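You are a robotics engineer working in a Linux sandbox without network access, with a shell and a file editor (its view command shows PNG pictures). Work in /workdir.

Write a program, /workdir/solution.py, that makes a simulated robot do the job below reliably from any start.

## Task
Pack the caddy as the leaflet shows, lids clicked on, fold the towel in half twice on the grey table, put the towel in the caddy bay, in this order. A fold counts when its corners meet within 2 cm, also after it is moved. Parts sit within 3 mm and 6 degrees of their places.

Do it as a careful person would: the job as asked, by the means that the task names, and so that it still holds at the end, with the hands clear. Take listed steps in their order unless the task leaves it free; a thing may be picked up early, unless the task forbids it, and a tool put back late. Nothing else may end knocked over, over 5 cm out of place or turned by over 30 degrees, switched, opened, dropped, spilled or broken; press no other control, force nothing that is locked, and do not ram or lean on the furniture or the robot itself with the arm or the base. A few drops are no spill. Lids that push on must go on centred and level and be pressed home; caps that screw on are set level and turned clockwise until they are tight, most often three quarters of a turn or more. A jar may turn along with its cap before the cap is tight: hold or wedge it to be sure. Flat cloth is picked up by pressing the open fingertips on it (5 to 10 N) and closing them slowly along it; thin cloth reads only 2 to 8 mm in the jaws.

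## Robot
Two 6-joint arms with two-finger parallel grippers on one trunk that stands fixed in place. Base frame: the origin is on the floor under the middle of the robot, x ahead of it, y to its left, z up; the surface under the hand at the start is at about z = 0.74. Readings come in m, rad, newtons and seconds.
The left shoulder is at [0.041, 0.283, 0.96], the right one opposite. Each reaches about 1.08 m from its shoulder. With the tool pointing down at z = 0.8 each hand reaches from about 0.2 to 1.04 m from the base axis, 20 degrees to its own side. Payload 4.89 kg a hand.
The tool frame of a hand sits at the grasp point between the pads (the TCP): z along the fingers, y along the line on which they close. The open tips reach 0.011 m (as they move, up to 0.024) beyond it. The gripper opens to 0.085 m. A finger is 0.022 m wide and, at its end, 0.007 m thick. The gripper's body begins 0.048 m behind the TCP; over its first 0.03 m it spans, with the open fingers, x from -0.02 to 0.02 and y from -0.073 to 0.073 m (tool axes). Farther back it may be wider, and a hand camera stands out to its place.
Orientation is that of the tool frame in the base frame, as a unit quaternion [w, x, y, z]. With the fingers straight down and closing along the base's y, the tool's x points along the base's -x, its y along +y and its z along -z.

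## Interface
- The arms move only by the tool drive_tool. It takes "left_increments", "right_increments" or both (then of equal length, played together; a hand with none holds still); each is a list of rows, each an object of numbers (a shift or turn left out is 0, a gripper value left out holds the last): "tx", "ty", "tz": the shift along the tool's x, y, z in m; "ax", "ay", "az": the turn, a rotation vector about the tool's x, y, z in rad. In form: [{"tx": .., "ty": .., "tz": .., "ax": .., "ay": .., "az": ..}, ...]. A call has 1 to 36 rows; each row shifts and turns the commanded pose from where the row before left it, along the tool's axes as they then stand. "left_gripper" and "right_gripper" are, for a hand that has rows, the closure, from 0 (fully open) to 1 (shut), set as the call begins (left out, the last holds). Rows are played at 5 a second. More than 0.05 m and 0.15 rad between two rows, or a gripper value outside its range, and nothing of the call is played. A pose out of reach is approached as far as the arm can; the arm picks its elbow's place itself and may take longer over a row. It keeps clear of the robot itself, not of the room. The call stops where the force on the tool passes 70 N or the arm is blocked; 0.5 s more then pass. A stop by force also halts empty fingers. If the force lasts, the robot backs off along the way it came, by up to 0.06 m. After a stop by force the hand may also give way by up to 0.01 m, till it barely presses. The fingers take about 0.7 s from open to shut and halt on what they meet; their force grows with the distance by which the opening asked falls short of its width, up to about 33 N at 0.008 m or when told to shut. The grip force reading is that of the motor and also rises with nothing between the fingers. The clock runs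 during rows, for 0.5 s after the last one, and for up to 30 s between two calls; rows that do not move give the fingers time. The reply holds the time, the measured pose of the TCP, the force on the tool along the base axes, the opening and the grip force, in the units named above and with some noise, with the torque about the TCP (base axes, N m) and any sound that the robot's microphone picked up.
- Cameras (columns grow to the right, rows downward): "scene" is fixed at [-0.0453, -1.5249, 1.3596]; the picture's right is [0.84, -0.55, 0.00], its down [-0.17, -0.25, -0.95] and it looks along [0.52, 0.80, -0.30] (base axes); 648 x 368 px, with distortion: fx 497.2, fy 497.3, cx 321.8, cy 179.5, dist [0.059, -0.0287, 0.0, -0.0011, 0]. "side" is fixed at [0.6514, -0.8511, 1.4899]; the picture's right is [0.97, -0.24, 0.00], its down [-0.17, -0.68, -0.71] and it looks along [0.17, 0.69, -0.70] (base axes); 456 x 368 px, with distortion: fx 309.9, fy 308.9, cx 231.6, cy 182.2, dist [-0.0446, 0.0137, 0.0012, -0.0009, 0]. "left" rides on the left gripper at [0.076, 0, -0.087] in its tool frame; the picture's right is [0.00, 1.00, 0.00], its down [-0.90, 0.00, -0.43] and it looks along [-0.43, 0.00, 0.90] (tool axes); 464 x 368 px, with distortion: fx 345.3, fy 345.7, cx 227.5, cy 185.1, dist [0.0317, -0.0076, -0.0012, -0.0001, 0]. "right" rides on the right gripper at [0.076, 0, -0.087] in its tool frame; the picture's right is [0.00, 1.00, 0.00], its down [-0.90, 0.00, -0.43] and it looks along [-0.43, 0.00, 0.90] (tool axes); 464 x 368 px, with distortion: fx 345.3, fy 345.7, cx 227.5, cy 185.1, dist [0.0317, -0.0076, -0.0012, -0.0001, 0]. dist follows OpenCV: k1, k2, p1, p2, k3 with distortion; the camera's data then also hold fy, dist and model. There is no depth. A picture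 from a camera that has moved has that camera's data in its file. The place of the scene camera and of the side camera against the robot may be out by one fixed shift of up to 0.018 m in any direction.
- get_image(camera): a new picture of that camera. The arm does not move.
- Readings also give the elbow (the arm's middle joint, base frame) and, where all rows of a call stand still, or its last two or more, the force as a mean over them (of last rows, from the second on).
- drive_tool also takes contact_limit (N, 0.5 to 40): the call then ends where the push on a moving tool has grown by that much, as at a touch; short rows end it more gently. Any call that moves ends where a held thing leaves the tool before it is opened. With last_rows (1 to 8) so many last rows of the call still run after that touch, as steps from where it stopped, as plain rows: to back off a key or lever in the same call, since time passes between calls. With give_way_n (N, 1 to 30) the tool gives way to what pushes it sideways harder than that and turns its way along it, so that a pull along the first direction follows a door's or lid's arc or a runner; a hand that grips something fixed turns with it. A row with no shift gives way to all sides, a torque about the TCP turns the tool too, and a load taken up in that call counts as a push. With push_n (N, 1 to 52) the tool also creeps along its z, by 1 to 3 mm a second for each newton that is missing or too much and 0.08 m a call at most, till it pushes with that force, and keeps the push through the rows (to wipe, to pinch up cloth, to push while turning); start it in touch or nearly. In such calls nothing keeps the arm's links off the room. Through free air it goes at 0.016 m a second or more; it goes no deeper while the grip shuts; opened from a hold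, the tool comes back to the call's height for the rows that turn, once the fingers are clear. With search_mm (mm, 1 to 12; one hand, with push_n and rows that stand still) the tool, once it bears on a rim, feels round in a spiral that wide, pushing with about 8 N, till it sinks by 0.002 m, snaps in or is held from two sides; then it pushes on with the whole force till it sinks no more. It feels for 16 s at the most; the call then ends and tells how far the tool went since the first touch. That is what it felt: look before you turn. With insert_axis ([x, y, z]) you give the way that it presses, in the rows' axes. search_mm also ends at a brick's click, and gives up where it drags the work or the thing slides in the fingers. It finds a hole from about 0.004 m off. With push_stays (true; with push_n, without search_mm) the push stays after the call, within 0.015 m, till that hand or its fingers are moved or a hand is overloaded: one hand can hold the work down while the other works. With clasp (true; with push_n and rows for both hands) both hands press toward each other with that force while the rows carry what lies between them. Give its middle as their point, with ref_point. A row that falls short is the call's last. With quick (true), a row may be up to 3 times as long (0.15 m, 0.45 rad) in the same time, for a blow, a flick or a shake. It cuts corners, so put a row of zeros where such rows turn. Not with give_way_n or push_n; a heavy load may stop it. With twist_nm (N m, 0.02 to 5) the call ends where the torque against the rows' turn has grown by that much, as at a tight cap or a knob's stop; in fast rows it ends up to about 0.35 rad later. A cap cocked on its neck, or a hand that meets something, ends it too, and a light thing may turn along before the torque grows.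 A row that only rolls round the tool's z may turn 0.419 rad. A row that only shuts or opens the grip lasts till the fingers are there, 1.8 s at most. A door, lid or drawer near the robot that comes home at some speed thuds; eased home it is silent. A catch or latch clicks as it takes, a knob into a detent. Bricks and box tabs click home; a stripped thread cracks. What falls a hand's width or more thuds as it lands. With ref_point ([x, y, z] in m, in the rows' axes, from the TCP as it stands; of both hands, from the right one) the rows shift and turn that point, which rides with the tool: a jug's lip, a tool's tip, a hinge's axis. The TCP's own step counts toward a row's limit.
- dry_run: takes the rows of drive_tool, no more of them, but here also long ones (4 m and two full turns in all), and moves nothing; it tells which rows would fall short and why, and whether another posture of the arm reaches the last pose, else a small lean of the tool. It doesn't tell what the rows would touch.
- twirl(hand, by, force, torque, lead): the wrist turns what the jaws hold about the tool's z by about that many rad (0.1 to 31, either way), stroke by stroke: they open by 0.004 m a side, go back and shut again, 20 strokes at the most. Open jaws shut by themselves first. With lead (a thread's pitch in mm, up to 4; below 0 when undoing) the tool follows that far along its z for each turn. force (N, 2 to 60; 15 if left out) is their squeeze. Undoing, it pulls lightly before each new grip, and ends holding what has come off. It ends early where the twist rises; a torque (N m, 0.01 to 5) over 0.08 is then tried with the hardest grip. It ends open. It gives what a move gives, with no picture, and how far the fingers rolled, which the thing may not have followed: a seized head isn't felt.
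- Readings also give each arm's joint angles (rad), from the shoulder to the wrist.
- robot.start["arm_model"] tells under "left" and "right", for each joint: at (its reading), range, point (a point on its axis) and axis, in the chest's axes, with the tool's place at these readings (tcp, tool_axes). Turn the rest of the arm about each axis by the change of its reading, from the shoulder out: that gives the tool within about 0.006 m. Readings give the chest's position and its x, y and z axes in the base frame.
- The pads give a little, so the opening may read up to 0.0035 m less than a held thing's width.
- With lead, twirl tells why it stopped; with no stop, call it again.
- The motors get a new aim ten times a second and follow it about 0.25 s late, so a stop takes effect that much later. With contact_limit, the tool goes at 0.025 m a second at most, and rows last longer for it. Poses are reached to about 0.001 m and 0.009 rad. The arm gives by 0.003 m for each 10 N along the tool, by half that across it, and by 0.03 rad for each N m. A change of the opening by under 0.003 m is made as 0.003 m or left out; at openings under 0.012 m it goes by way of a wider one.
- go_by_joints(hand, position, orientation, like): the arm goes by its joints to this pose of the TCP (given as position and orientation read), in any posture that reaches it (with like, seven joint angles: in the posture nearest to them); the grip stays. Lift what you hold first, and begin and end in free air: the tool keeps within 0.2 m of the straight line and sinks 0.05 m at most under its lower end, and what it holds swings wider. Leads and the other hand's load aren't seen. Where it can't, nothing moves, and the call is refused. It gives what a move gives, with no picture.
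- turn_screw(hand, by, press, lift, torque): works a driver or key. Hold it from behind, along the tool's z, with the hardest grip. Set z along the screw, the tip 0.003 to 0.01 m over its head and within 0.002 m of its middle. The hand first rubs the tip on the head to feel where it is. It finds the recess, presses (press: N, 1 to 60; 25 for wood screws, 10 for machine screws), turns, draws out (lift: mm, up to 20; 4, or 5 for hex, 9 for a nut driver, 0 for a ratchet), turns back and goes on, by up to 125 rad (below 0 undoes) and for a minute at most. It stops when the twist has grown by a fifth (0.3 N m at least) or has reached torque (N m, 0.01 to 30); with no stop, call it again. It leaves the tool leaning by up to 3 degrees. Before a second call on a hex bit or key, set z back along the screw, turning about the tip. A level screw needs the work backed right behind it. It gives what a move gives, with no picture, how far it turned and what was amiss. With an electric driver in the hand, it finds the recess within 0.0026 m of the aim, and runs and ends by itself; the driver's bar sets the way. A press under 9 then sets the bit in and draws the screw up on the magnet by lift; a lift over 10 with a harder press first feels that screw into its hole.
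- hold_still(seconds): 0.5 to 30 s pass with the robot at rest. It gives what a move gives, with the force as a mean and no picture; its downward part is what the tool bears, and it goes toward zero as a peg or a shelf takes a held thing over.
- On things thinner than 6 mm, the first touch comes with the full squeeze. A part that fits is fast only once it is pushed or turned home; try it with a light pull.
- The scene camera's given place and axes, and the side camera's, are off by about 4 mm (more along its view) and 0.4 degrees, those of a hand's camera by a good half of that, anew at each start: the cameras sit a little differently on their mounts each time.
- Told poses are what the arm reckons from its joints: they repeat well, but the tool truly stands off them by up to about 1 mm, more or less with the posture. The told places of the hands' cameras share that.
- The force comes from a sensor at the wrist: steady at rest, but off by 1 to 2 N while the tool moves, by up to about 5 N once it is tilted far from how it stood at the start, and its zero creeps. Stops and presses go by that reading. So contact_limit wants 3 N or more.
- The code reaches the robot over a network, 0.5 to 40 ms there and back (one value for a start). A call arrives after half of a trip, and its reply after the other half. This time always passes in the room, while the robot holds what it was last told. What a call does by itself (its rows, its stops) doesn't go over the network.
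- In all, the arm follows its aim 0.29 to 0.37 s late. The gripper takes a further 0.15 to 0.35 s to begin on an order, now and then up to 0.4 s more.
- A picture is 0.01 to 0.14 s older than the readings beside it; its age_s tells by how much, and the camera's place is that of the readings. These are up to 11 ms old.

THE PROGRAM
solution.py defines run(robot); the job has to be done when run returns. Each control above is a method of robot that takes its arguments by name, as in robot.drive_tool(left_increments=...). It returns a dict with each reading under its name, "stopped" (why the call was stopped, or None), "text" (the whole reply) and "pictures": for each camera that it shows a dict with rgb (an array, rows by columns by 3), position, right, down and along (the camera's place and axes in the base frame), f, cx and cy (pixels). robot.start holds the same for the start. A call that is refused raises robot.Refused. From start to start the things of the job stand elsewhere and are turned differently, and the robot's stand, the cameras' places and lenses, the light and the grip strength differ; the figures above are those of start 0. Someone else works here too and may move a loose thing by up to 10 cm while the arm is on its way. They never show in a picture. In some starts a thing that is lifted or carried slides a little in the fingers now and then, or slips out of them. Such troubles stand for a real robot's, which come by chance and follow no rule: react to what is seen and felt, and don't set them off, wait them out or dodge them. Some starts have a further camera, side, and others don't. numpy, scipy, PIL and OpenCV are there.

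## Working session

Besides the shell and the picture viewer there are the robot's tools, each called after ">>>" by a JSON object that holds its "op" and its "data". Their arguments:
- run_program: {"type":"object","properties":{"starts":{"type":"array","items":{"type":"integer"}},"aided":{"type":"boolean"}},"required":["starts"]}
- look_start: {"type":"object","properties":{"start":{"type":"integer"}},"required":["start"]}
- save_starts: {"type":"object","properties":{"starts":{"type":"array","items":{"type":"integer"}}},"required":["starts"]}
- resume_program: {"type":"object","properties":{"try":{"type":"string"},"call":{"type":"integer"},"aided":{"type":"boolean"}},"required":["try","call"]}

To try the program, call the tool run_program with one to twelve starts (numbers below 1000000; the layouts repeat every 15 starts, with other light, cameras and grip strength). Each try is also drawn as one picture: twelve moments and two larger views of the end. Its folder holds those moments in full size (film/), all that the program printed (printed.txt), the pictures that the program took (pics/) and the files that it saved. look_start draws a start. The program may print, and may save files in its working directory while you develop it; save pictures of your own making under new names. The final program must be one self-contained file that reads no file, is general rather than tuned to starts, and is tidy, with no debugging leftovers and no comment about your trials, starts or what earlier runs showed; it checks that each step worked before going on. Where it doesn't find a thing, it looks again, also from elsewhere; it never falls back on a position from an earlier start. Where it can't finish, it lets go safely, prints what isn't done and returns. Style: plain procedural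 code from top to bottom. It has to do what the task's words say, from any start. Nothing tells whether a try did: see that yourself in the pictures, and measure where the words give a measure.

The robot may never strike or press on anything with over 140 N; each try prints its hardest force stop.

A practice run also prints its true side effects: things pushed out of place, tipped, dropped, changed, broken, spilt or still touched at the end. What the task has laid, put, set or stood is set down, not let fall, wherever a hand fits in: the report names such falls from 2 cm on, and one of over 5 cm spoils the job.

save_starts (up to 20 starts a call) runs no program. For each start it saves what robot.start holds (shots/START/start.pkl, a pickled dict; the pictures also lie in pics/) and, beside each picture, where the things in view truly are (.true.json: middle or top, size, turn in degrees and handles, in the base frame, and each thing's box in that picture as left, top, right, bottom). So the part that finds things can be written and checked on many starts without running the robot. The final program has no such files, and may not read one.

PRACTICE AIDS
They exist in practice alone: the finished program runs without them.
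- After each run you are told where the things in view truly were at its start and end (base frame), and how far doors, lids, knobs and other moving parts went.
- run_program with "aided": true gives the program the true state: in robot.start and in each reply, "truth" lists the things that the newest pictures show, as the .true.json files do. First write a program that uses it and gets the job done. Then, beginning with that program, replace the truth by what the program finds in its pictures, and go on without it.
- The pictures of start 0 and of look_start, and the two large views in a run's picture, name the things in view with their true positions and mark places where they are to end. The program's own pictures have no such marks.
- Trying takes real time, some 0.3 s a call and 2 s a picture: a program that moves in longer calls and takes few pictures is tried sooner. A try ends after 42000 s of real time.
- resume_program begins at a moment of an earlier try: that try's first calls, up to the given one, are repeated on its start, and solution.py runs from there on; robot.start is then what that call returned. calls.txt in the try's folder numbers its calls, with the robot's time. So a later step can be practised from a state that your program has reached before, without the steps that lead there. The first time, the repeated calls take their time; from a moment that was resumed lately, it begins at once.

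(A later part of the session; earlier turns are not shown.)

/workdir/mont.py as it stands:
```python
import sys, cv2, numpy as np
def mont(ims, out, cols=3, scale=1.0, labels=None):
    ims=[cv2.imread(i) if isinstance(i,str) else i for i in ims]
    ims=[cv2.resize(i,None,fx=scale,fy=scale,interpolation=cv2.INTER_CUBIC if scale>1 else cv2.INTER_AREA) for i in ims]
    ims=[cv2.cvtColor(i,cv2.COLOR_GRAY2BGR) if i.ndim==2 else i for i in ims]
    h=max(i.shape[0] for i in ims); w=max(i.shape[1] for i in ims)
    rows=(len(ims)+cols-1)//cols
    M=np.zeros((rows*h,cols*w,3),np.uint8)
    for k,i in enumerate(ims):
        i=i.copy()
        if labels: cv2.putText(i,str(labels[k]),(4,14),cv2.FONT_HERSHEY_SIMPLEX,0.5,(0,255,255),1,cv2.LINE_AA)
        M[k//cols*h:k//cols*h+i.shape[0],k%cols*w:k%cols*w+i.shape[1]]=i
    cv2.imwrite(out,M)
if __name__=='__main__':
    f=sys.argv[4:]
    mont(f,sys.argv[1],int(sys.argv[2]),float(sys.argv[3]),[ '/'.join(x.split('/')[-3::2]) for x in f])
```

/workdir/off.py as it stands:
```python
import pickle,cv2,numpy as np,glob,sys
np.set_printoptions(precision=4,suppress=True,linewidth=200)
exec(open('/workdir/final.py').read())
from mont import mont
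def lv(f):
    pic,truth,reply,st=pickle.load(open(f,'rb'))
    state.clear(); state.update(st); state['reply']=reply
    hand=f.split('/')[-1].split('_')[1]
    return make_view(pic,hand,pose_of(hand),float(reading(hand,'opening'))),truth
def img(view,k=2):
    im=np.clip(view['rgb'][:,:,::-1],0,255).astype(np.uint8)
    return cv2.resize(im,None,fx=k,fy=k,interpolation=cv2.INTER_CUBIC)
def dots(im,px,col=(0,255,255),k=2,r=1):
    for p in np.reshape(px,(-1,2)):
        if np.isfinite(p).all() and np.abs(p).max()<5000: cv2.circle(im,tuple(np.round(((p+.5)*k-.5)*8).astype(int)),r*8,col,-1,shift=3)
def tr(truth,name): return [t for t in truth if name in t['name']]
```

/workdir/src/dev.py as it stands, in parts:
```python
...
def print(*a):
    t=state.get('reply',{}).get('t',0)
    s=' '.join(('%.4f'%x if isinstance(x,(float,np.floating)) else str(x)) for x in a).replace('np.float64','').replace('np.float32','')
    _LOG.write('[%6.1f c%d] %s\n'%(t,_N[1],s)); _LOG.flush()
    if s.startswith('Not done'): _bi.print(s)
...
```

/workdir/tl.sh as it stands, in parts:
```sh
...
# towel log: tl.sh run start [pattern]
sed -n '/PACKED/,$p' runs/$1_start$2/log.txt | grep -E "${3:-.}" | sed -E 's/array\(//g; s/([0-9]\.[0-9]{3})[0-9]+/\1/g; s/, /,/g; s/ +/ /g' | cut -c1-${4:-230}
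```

```bash
cd /workdir && grep -H -B3 -A3 "left the tool" runs/00[5-9]_start*/log.txt | grep -v PEEK | sed 's/runs\///; s/\/log.txt//' | cut -c1-250 | head -90
```

```text
005_start2-[  21.3 c15] find_rack -> [ 0.964 -0.367  0.   ]
005_start2-[  22.7 c17] read_leaflet -> ['red', 'yellow', 'green', 'orange']
005_start2-[  26.6 c19] find_dividers -> [array([ 0.9656, -0.3962, -0.0074]), array([ 0.9654, -0.3603, -0.0047]), array([ 0.9652, -0.3244, -0.0059])]
005_start2:[  40.4 c28]    ! move<pick_divider<insert_divider ['stopped in row 2 (right hand): the held thing left the tool; the commanded pose is now the measured one']
005_start2:[  40.4 c28] Trying again: a move was stopped: stopped in row 2 (right hand): the held thing left the tool; the commanded pose is now the measured one
005_start2-[  45.1 c31] find_dividers -> [array([ 0.9656, -0.3604, -0.0052]), array([ 0.9655, -0.3245, -0.0053])]
005_start2-[  60.6 c42] caddy_unmoved -> True
005_start2-[  60.6 c42] slot [((0.0008999999999999911), (12.722984)), ((0.001199999999999991), (62.94927))]
--
006_start11-[ 318.1 c180] find_caddy -> None
006_start11-[ 320.0 c182] find_caddy -> None
006_start11-[ 322.5 c184] find_caddy -> None
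006_start11:[ 324.5 c185]    ! move<travel<search_for<hover_at ['heard: thud', 'stopped in row 7 (right hand): the held thing left the tool; the commanded pose is now the measured one']
006_start11:[ 324.5 c185] Trying again: a move was stopped: stopped in row 7 (right hand): the held thing left the tool; the commanded pose is now the measured one
006_start11-[ 326.8 c187] GAVE UP stow_next failed
006_start11-[ 356.6 c200] sight share 0.0829
006_start11-[ 356.6 c200] sight ('bottle', 'green') -> None
--
006_start12-[  64.9 c36] divider at (0.0028, 0) [-1.8088  0.5676  0.3387] [ 0.5 -0.8  1.6] [0.11 0.09 0.06]
006_start12-[  66.1 c37] divider left 0.0003 [ 0.3 -0.8  1.5]
006_start12-[  72.8 c41] find_dividers -> [array([ 0.9643, -0.2598,  0.0032]), array([ 0.9643, -0.2238, -0.0022])]
006_start12:[  87.0 c50]    ! move<pick_divider<insert_divider ['stopped in row 2 (right hand): the held thing left the tool; the commanded pose is now the measured one']
006_start12:[  87.0 c50] Trying again: a move was stopped: stopped in row 2 (right hand): the held thing left the tool; the commanded pose is now the measured one
006_start12-[  91.8 c53] find_dividers -> [array([ 0.9648, -0.2556,  0.0023]), array([ 0.9647, -0.224 , -0.0037])]
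006_start12-[ 107.6 c64] track [ 0.72   -0.3722  0.1054] 0.9821 0.0022
006_start12-[ 107.6 c64] slot [((0.000599999999999992), (11.918289)), ((0.0008999999999999911), (65.238686))]
--
006_start12-[ 254.1 c148] sight share 0.3734
006_start12-[ 254.1 c148] sight ('bottle', 'green') -> [ 1.0347 -0.0777  0.    ]
006_start12-[ 262.9 c154] grip ('bottle', 'green') 0.0384 17.4 [ 0.7 -2.3  1.8]
006_start12:[ 264.1 c155]    ! move<pick<fetch<stow_bottle ['stopped in row 2 (right hand): the held thing left the tool; the commanded pose is now the measured one']
006_start12:[ 264.1 c155] Trying again: a move was stopped: stopped in row 2 (right hand): the held thing left the tool; the commanded pose is now the measured one
006_start12-[ 273.3 c162] sight share 0.4615
006_start12-[ 273.3 c162] sight ('bottle', 'green') -> [ 1.0365 -0.0759  0.    ]
006_start12-[ 282.8 c168] grip ('bottle', 'green') 0.0388 18.7 [ 0.9 -1.2  3. ]
--
006_start12-[ 549.3 c333] find_caddy -> None
006_start12-[ 551.8 c335] find_caddy -> None
006_start12-[ 555.1 c337] find_caddy -> None
006_start12:[ 557.1 c338]    ! move<travel<search_for<hover_at ['heard: thud', 'stopped in row 7 (right hand): the held thing left the tool; the commanded pose is now the measured one']
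006_start12:[ 557.1 c338] Trying again: a move was stopped: stopped in row 7 (right hand): the held thing left the tool; the commanded pose is now the measured one
006_start12-[ 561.0 c342] find_watch -> [ 1.0888 -0.5635  1.4665]
006_start12-[ 561.0 c342] Trying again: the black watch is out of reach
006_start12-[ 562.2 c343] GAVE UP stow_watch failed
--
006_start3-[ 142.8 c86] sight ('bottle', 'red') -> [ 0.8576 -0.23    0.    ]
006_start3-[ 152.1 c92] grip ('bottle', 'red') 0.0384 19.7 [0.3 0.1 0.4]
006_start3-[ 153.4 c93] pick ('bottle', 'red') -> ('right', (0.09931336148598718), 0.0, True)
006_start3:[ 154.8 c94]    ! move<travel<hover_at<stow_bottle ['stopped in row 4 (right hand): the held thing left the tool; the commanded pose is now the measured one']
006_start3:[ 154.8 c94] Trying again: a move was stopped: stopped in row 4 (right hand): the held thing left the tool; the commanded pose is now the measured one
006_start3-[ 180.3 c107] sight share 0.3492
006_start3-[ 180.3 c107] sight ('bottle', 'red') -> [ 0.8954 -0.2453  0.    ]
006_start3-[ 189.1 c113] grip ('bottle', 'red') 0.0333 0.0 [-0.3  0.1  0.1]
--
006_start7-[ 218.7 c135] sight ('bottle', 'orange') -> [ 1.0045 -0.1684  0.    ]
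006_start7-[ 227.9 c141] grip ('bottle', 'orange') 0.0396 21.4 [0.9 1.5 1.4]
006_start7-[ 228.9 c142] pick ('bottle', 'orange') -> ('right', (0.12691549633056354), 0.4188790204786391, True)
006_start7:[ 230.2 c143]    ! move<travel<hover_at<stow_bottle ['stopped in row 4 (right hand): the held thing left the tool; the commanded pose is now the measured one']
006_start7:[ 230.2 c143] Trying again: a move was stopped: stopped in row 4 (right hand): the held thing left the tool; the commanded pose is now the measured one
006_start7-[ 250.7 c156] Trying again: can't find a bottle
006_start7-[ 253.1 c157] GAVE UP stow_next failed
006_start7-[ 262.7 c162] sight share 0.7538
--
006_start8-[  20.9 c15] find_rack -> [ 0.964 -0.404  0.   ]
006_start8-[  22.6 c17] read_leaflet -> ['red', 'yellow', 'green', 'orange']
006_start8-[  26.4 c19] find_dividers -> [array([ 0.9658, -0.4462, -0.0025]), array([ 0.9658, -0.4102, -0.0006]), array([ 0.9658, -0.3742, -0.0002])]
006_start8:[  37.6 c26]    ! move<pick_divider<insert_divider ['stopped in row 2 (right hand): the held thing left the tool; the commanded pose is now the measured one']
006_start8:[  37.6 c26] Trying again: a move was stopped: stopped in row 2 (right hand): the held thing left the tool; the commanded pose is now the measured one
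006_start8-[  42.2 c29] find_dividers -> [array([ 0.9354, -0.4501, -0.0939]), array([ 0.9658, -0.4101,  0.0033]), array([ 0.9657, -0.3743, -0.0007])]
006_start8-[  56.5 c40] track [ 0.7266 -0.3894 -0.0689] 0.9180 0.0005
006_start8-[  56.5 c40] slot [((0.0004999999999999918), (19.315647)), ((0.0006999999999999923), (47.85838))]
--
007_start0-[ 572.0 c337] hang1 [[0.889, 0.351, 0.743], [0.908, 0.199, 0.743], [0.803, 0.224, 0.787], [0.672, 0.386, 0.743]] open 0.4300 top 0.7950 {}
007_start0-[ 579.6 c341] laid1 [[0.889, 0.351, 0.743], [0.908, 0.199, 0.743], [0.803, 0.224, 0.787], [0.672, 0.386, 0.743]] open 0.4300 top 0.7950 {}
007_start0-[ 586.5 c343] pressed [([0.8939, 0.2238, 0.754], [-0.1, 0.5, 3.0])]
007_start0:[ 605.5 c348]    ! wait<pinch<do_towel ['stopped in row 2 (right hand): the held thing left the tool; the commanded pose is now the measured one']
007_start0-[ 605.5 c348] Not done: what the hand held slipped out of the fingers
007_start0-[ 605.5 c348] wall 2154.8898
--
007_start1-[ 565.6 c322] laid2 [[0.692, -0.161, 0.743], [0.889, -0.174, 0.771], [0.593, -0.187, 0.743], [0.716, 0.007, 0.743]] open 0.3900 top 0.7920 {}
007_start1-[ 572.6 c324] pressed [([0.7256, -0.0213, 0.7514], [-0.8, 0.1, 1.1]), ([0.7172, -0.142, 0.7487], [-1.0, -0.7, 5.8])]
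007_start1-[ 584.2 c331] pinched [(0.0016, [0.726, -0.0222, 0.743]), (0.006, [0.7173, -0.1418, 0.7475])]
007_start1:[ 585.5 c334]    ! do_towel ['stopped in row 3 (left hand): the held thing left the tool; the commanded pose is now the measured one']
007_start1-[ 585.5 c334] Not done: what the hand held slipped out of the fingers
007_start1-[ 585.5 c334] wall 2395.0046
--
007_start11-[ 337.4 c212] lid press 25 0.0011 [-1.3 -0.7 24.8]
007_start11-[ 340.3 c213]    ! wait<press_lid<click_lid ['heard: snap']
007_start11-[ 340.3 c213] lid press 40 0.0004 [-4.9  0.1 39.2]
007_start11:[ 341.3 c214]    ! move<press_lid<click_lid ['stopped in row 1 (right hand): the held thing left the tool; the commanded pose is now the measured one']
```

```bash
cd /workdir && grep -n -m12 -A10 "left the tool" runs/009_start7/log.txt | cut -c1-200 | head -30; grep -m1 -A14 "left the tool" runs/009_start3/log.txt | cut -c1-200; ls runs/009_start7/*.pkl | head -30 | xargs -n1 basename | tr '\n' ' '; echo; ls runs/009_start3/*.pkl | xargs -n1 basename | sed -n 15,45p | tr '\n' ' '; grep -H "left the tool" runs/009_start*/log.txt | cut -c1-140
```

```text
6:[  36.4 c24]    ! move<pick_divider<insert_divider ['stopped in row 5 (right hand): the held thing left the tool; the commanded pose is now the measured one']
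7-[  36.4 c24] Trying again: what the hand held slipped out of the fingers
8-[  39.7 c27] find_caddy -> [ 0.7386 -0.36   -0.002 ]
9-[  43.5 c29] find_dividers -> [array([ 0.9647, -0.3973,  0.0005]), array([ 0.9635, -0.3602, -0.0038]), array([ 0.9636, -0.3242, -0.0037])]
10-[  55.4 c36] track [ 0.0009 -0.0003 -0.0024] 59 0.9655
11-[  62.7 c41] divider at (0, 0) [ -0.2483   0.6288 -11.5613] [1.1 1.5 1.6]
12-[  65.8 c42] divider short 0.0001 [0.8 2.  2.7]
13-[  72.4 c46] find_dividers -> [array([ 0.9633, -0.3599, -0.0049]), array([ 0.9634, -0.324 , -0.005 ])]
14-[  84.4 c53] track [-0.     -0.0006 -0.0024] 51 0.9423
15-[  91.5 c58] divider at (0, 0) [ -0.3443   0.5045 -11.7613] [0.7 1.6 1.6]
16-[  94.6 c59] divider short 0.0003 [0.8 1.1 2.4]
--
18:[ 112.7 c69]    ! move<insert_divider ['stopped in row 6 (right hand): the held thing left the tool; the commanded pose is now the measured one']
19-[ 112.7 c69] Trying again: what the hand held slipped out of the fingers
20-[ 115.8 c72] find_caddy -> [ 0.7396 -0.3606 -0.0068]
21-[ 119.7 c74] find_dividers -> []
22-[ 123.5 c76] find_rack -> [ 0.962 -0.36   0.   ]
23-[ 123.5 c76] Trying again: no divider seen in the rack
24-[ 125.9 c79] find_caddy -> [ 0.7396 -0.3607 -0.0077]
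25-[ 129.7 c81] find_dividers -> []
26-[ 133.6 c83] find_rack -> [ 0.963 -0.36   0.   ]
27-[ 133.6 c83] Trying again: no divider seen in the rack
28-[ 136.0 c86] find_caddy -> [ 0.7394 -0.3605 -0.007 ]
--
42:[ 218.3 c133]    ! move<carry<stow_bottle ['stopped in row 5 (right hand): the held thing left the tool; the commanded pose is now the measured one']
43-[ 218.3 c133] Trying again: what the hand held slipped out of the fingers
44-[ 222.4 c136] find_caddy -> [ 0.7401 -0.3605 -0.0097]
45-[ 229.7 c141] sight ('bottle', 'yellow') -> [0.8462 0.0418 0.    ]
46-[ 238.7 c147] pick ('bottle', 'yellow') -> True
47-[ 250.2 c150] track [-0.002  -0.0014  0.0138] 30 0.9000
[ 140.4 c86]    ! move<carry<stow_bottle ['stopped in row 7 (right hand): the held thing left the tool; the commanded pose is now the measured one']
[ 140.4 c86] Trying again: what the hand held slipped out of the fingers
[ 143.5 c89] find_caddy -> [ 0.7356 -0.4495  0.0472]
[ 165.5 c102] sight ('bottle', 'red') -> [ 0.7196 -0.2753  0.    ]
[ 173.0 c107] Trying again: missed the red bottle
[ 176.3 c110] find_caddy -> [ 0.736  -0.4495  0.0452]
[ 202.0 c123] sight ('bottle', 'red') -> [ 0.7198 -0.2746  0.    ]
[ 213.4 c131] Trying again: missed the red bottle
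[ 216.7 c134] find_caddy -> [ 0.736  -0.4497  0.0475]
[ 216.7 c134] GAVE UP gave up after several tries
[ 238.8 c147] sight ('bottle', 'red') -> None
[ 238.8 c147] Trying again: the red bottle isn't where it was seen
[ 242.3 c150] find_caddy -> [ 0.7356 -0.4493  0.0475]
[ 250.7 c155] sight ('bottle', 'red') -> [ 0.7193 -0.2749  0.    ]
[ 252.8 c157] sight ('bottle', 'red') -> [ 0.7193 -0.2748  0.    ]
003_right_search_for.pkl 005_right_calibrate.pkl 007_right_calibrate.pkl 009_right_calibrate.pkl 011_right_calibrate.pkl 013_right_calibrate.pkl 015_right_search_for.pkl 017_right_search_for.pkl 019_right_racked_dividers.pkl 021_right_pick_divider.pkl 027_right_search_for.pkl 029_right_racked_dividers.pkl 031_right_pick_divider.pkl 036_right_insert_divider.pkl 046_right_racked_dividers.pkl 048_right_pick_divider.pkl 053_right_insert_divider.pkl 063_right_racked_dividers.pkl 065_right_pick_divider.pkl 072_right_search_for.pkl 074_right_racked_dividers.pkl 076_right_search_for.pkl 079_right_search_for.pkl 081_right_racked_dividers.pkl 083_right_search_for.pkl 086_right_search_for.pkl 087_left_locate.pkl 089_right_locate.pkl 091_right_pick.pkl 097_right_stow_bottle.pkl 
059_right_racked_dividers.pkl 061_right_pick_divider.pkl 068_right_insert_divider.pkl 076_left_locate.pkl 078_right_locate.pkl 080_right_pick.pkl 089_right_search_for.pkl 090_left_locate.pkl 092_right_locate.pkl 094_right_locate.pkl 096_right_locate.pkl 098_right_locate.pkl 100_right_locate.pkl 102_right_pick.pkl 110_right_search_for.pkl 111_left_locate.pkl 113_right_locate.pkl 115_right_locate.pkl 117_right_locate.pkl 119_right_locate.pkl 121_right_locate.pkl 123_right_pick.pkl 134_right_search_for.pkl 135_left_locate.pkl 137_right_locate.pkl 139_right_locate.pkl 141_right_locate.pkl 143_right_locate.pkl 145_right_locate.pkl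 147_right_pick.pkl 150_right_search_for.pkl runs/009_start0/log.txt:[ 605.4 c354]    ! pinch<spread<do_towel ['stopped in row 2 (left hand): the held thing left the tool; the commanded
runs/009_start11/log.txt:[ 604.0 c372]    ! haul<trail<spread<do_towel ['stopped in row 6 (left hand): the held thing left the tool; the com
runs/009_start11/log.txt:[ 604.0 c372] spread trouble the towel slipped or caught: stopped in row 6 (left hand): the held thing left the too
runs/009_start3/log.txt:[ 140.4 c86]    ! move<carry<stow_bottle ['stopped in row 7 (right hand): the held thing left the tool; the commande
runs/009_start4/log.txt:[ 139.5 c85]    ! move<carry<stow_bottle ['stopped in row 6 (right hand): the held thing left the tool; the commande
runs/009_start4/log.txt:[ 643.5 c383]    ! haul<drape<spread<do_towel ['stopped in row 8 (right hand): the held thing left the tool; the com
runs/009_start4/log.txt:[ 643.5 c383] spread trouble the towel slipped or caught: stopped in row 8 (right hand): the held thing left the too
runs/009_start5/log.txt:[ 478.1 c279]    ! haul<trail<spread<do_towel ['stopped in row 4 (left hand): the held thing left the tool; the comm
runs/009_start5/log.txt:[ 478.1 c279] spread trouble the towel slipped or caught: stopped in row 4 (left hand): the held thing left the tool
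runs/009_start7/log.txt:[  36.4 c24]    ! move<pick_divider<insert_divider ['stopped in row 5 (right hand): the held thing left the tool; th
runs/009_start7/log.txt:[ 112.7 c69]    ! move<insert_divider ['stopped in row 6 (right hand): the held thing left the tool; the commanded p
runs/009_start7/log.txt:[ 218.3 c133]    ! move<carry<stow_bottle ['stopped in row 5 (right hand): the held thing left the tool; the command
runs/009_start7/log.txt:[ 275.5 c167]    ! move<carry<stow_bottle ['stopped in row 5 (right hand): the held thing left the tool; the command
runs/009_start7/log.txt:[ 414.2 c248]    ! move<carry<click_lid ['stopped in row 7 (right hand): the held thing left the tool; the commanded
```

```bash
cd /workdir && cat > t_x.py <<'E'
from off import *
ims=[]
for f in ['009_start7/072_right_search_for','009_start7/074_right_racked_dividers','009_start7/076_right_search_for','009_start3/089_right_search_for','009_start3/092_right_locate','009_start3/102_right_pick']:
    v,t=lv('runs/'+f+'.pkl'); ims.append(img(v,1.4)[::-1,::-1])
    for x in t or []:
        if ('divider' in x['name'] and 'start7' in f) or ('sports' in x['name'] and 'start3' in f and x['tilt']>5): print(f,{k:x[k] for k in x if k!='box'})
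mont(ims,'v/a.png',3)
E
python3 t_x.py
```

```text
009_start7/072_right_search_for {'name': 'caddy divider', 'centre': [0.867, -0.298, 0.82], 'size': [0.003, 0.063, 0.076], 'yaw': -91.0, 'tilt': 40, 'foot_top_z': [0.77, 0.869]}
009_start7/072_right_search_for {'name': 'caddy divider', 'centre': [0.87, -0.361, 0.782], 'size': [0.003, 0.063, 0.076], 'yaw': -90.0, 'tilt': 0, 'foot_top_z': [0.744, 0.82]}
009_start7/072_right_search_for {'name': 'caddy divider', 'centre': [0.87, -0.429, 0.782], 'size': [0.003, 0.063, 0.076], 'yaw': -90.0, 'tilt': 0, 'foot_top_z': [0.744, 0.82]}
009_start7/074_right_racked_dividers {'name': 'caddy divider', 'centre': [0.867, -0.298, 0.82], 'size': [0.003, 0.063, 0.076], 'yaw': -91.0, 'tilt': 40, 'foot_top_z': [0.77, 0.869]}
009_start7/074_right_racked_dividers {'name': 'caddy divider', 'centre': [0.87, -0.361, 0.782], 'size': [0.003, 0.063, 0.076], 'yaw': -90.0, 'tilt': 0, 'foot_top_z': [0.744, 0.82]}
009_start7/074_right_racked_dividers {'name': 'caddy divider', 'centre': [0.87, -0.429, 0.782], 'size': [0.003, 0.063, 0.076], 'yaw': -90.0, 'tilt': 0, 'foot_top_z': [0.744, 0.82]}
009_start7/076_right_search_for {'name': 'caddy divider', 'centre': [0.867, -0.298, 0.82], 'size': [0.003, 0.063, 0.076], 'yaw': -91.0, 'tilt': 40, 'foot_top_z': [0.77, 0.869]}
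009_start7/076_right_search_for {'name': 'caddy divider', 'centre': [0.87, -0.361, 0.782], 'size': [0.003, 0.063, 0.076], 'yaw': -90.0, 'tilt': 0, 'foot_top_z': [0.744, 0.82]}
009_start7/076_right_search_for {'name': 'caddy divider', 'centre': [0.87, -0.429, 0.782], 'size': [0.003, 0.063, 0.076], 'yaw': -90.0, 'tilt': 0, 'foot_top_z': [0.744, 0.82]}
009_start3/089_right_search_for {'name': 'sports bottle', 'centre': [0.753, -0.271, 0.767], 'size': [0.056, 0.056, 0.14], 'yaw': 96.0, 'tilt': 91, 'foot_top_z': [0.727, 0.807]}
009_start3/092_right_locate {'name': 'sports bottle', 'centre': [0.753, -0.271, 0.767], 'size': [0.056, 0.056, 0.14], 'yaw': 96.0, 'tilt': 91, 'foot_top_z': [0.727, 0.807]}
009_start3/102_right_pick {'name': 'sports bottle', 'centre': [0.753, -0.271, 0.767], 'size': [0.056, 0.056, 0.14], 'yaw': 96.0, 'tilt': 91, 'foot_top_z': [0.727, 0.807]}
```

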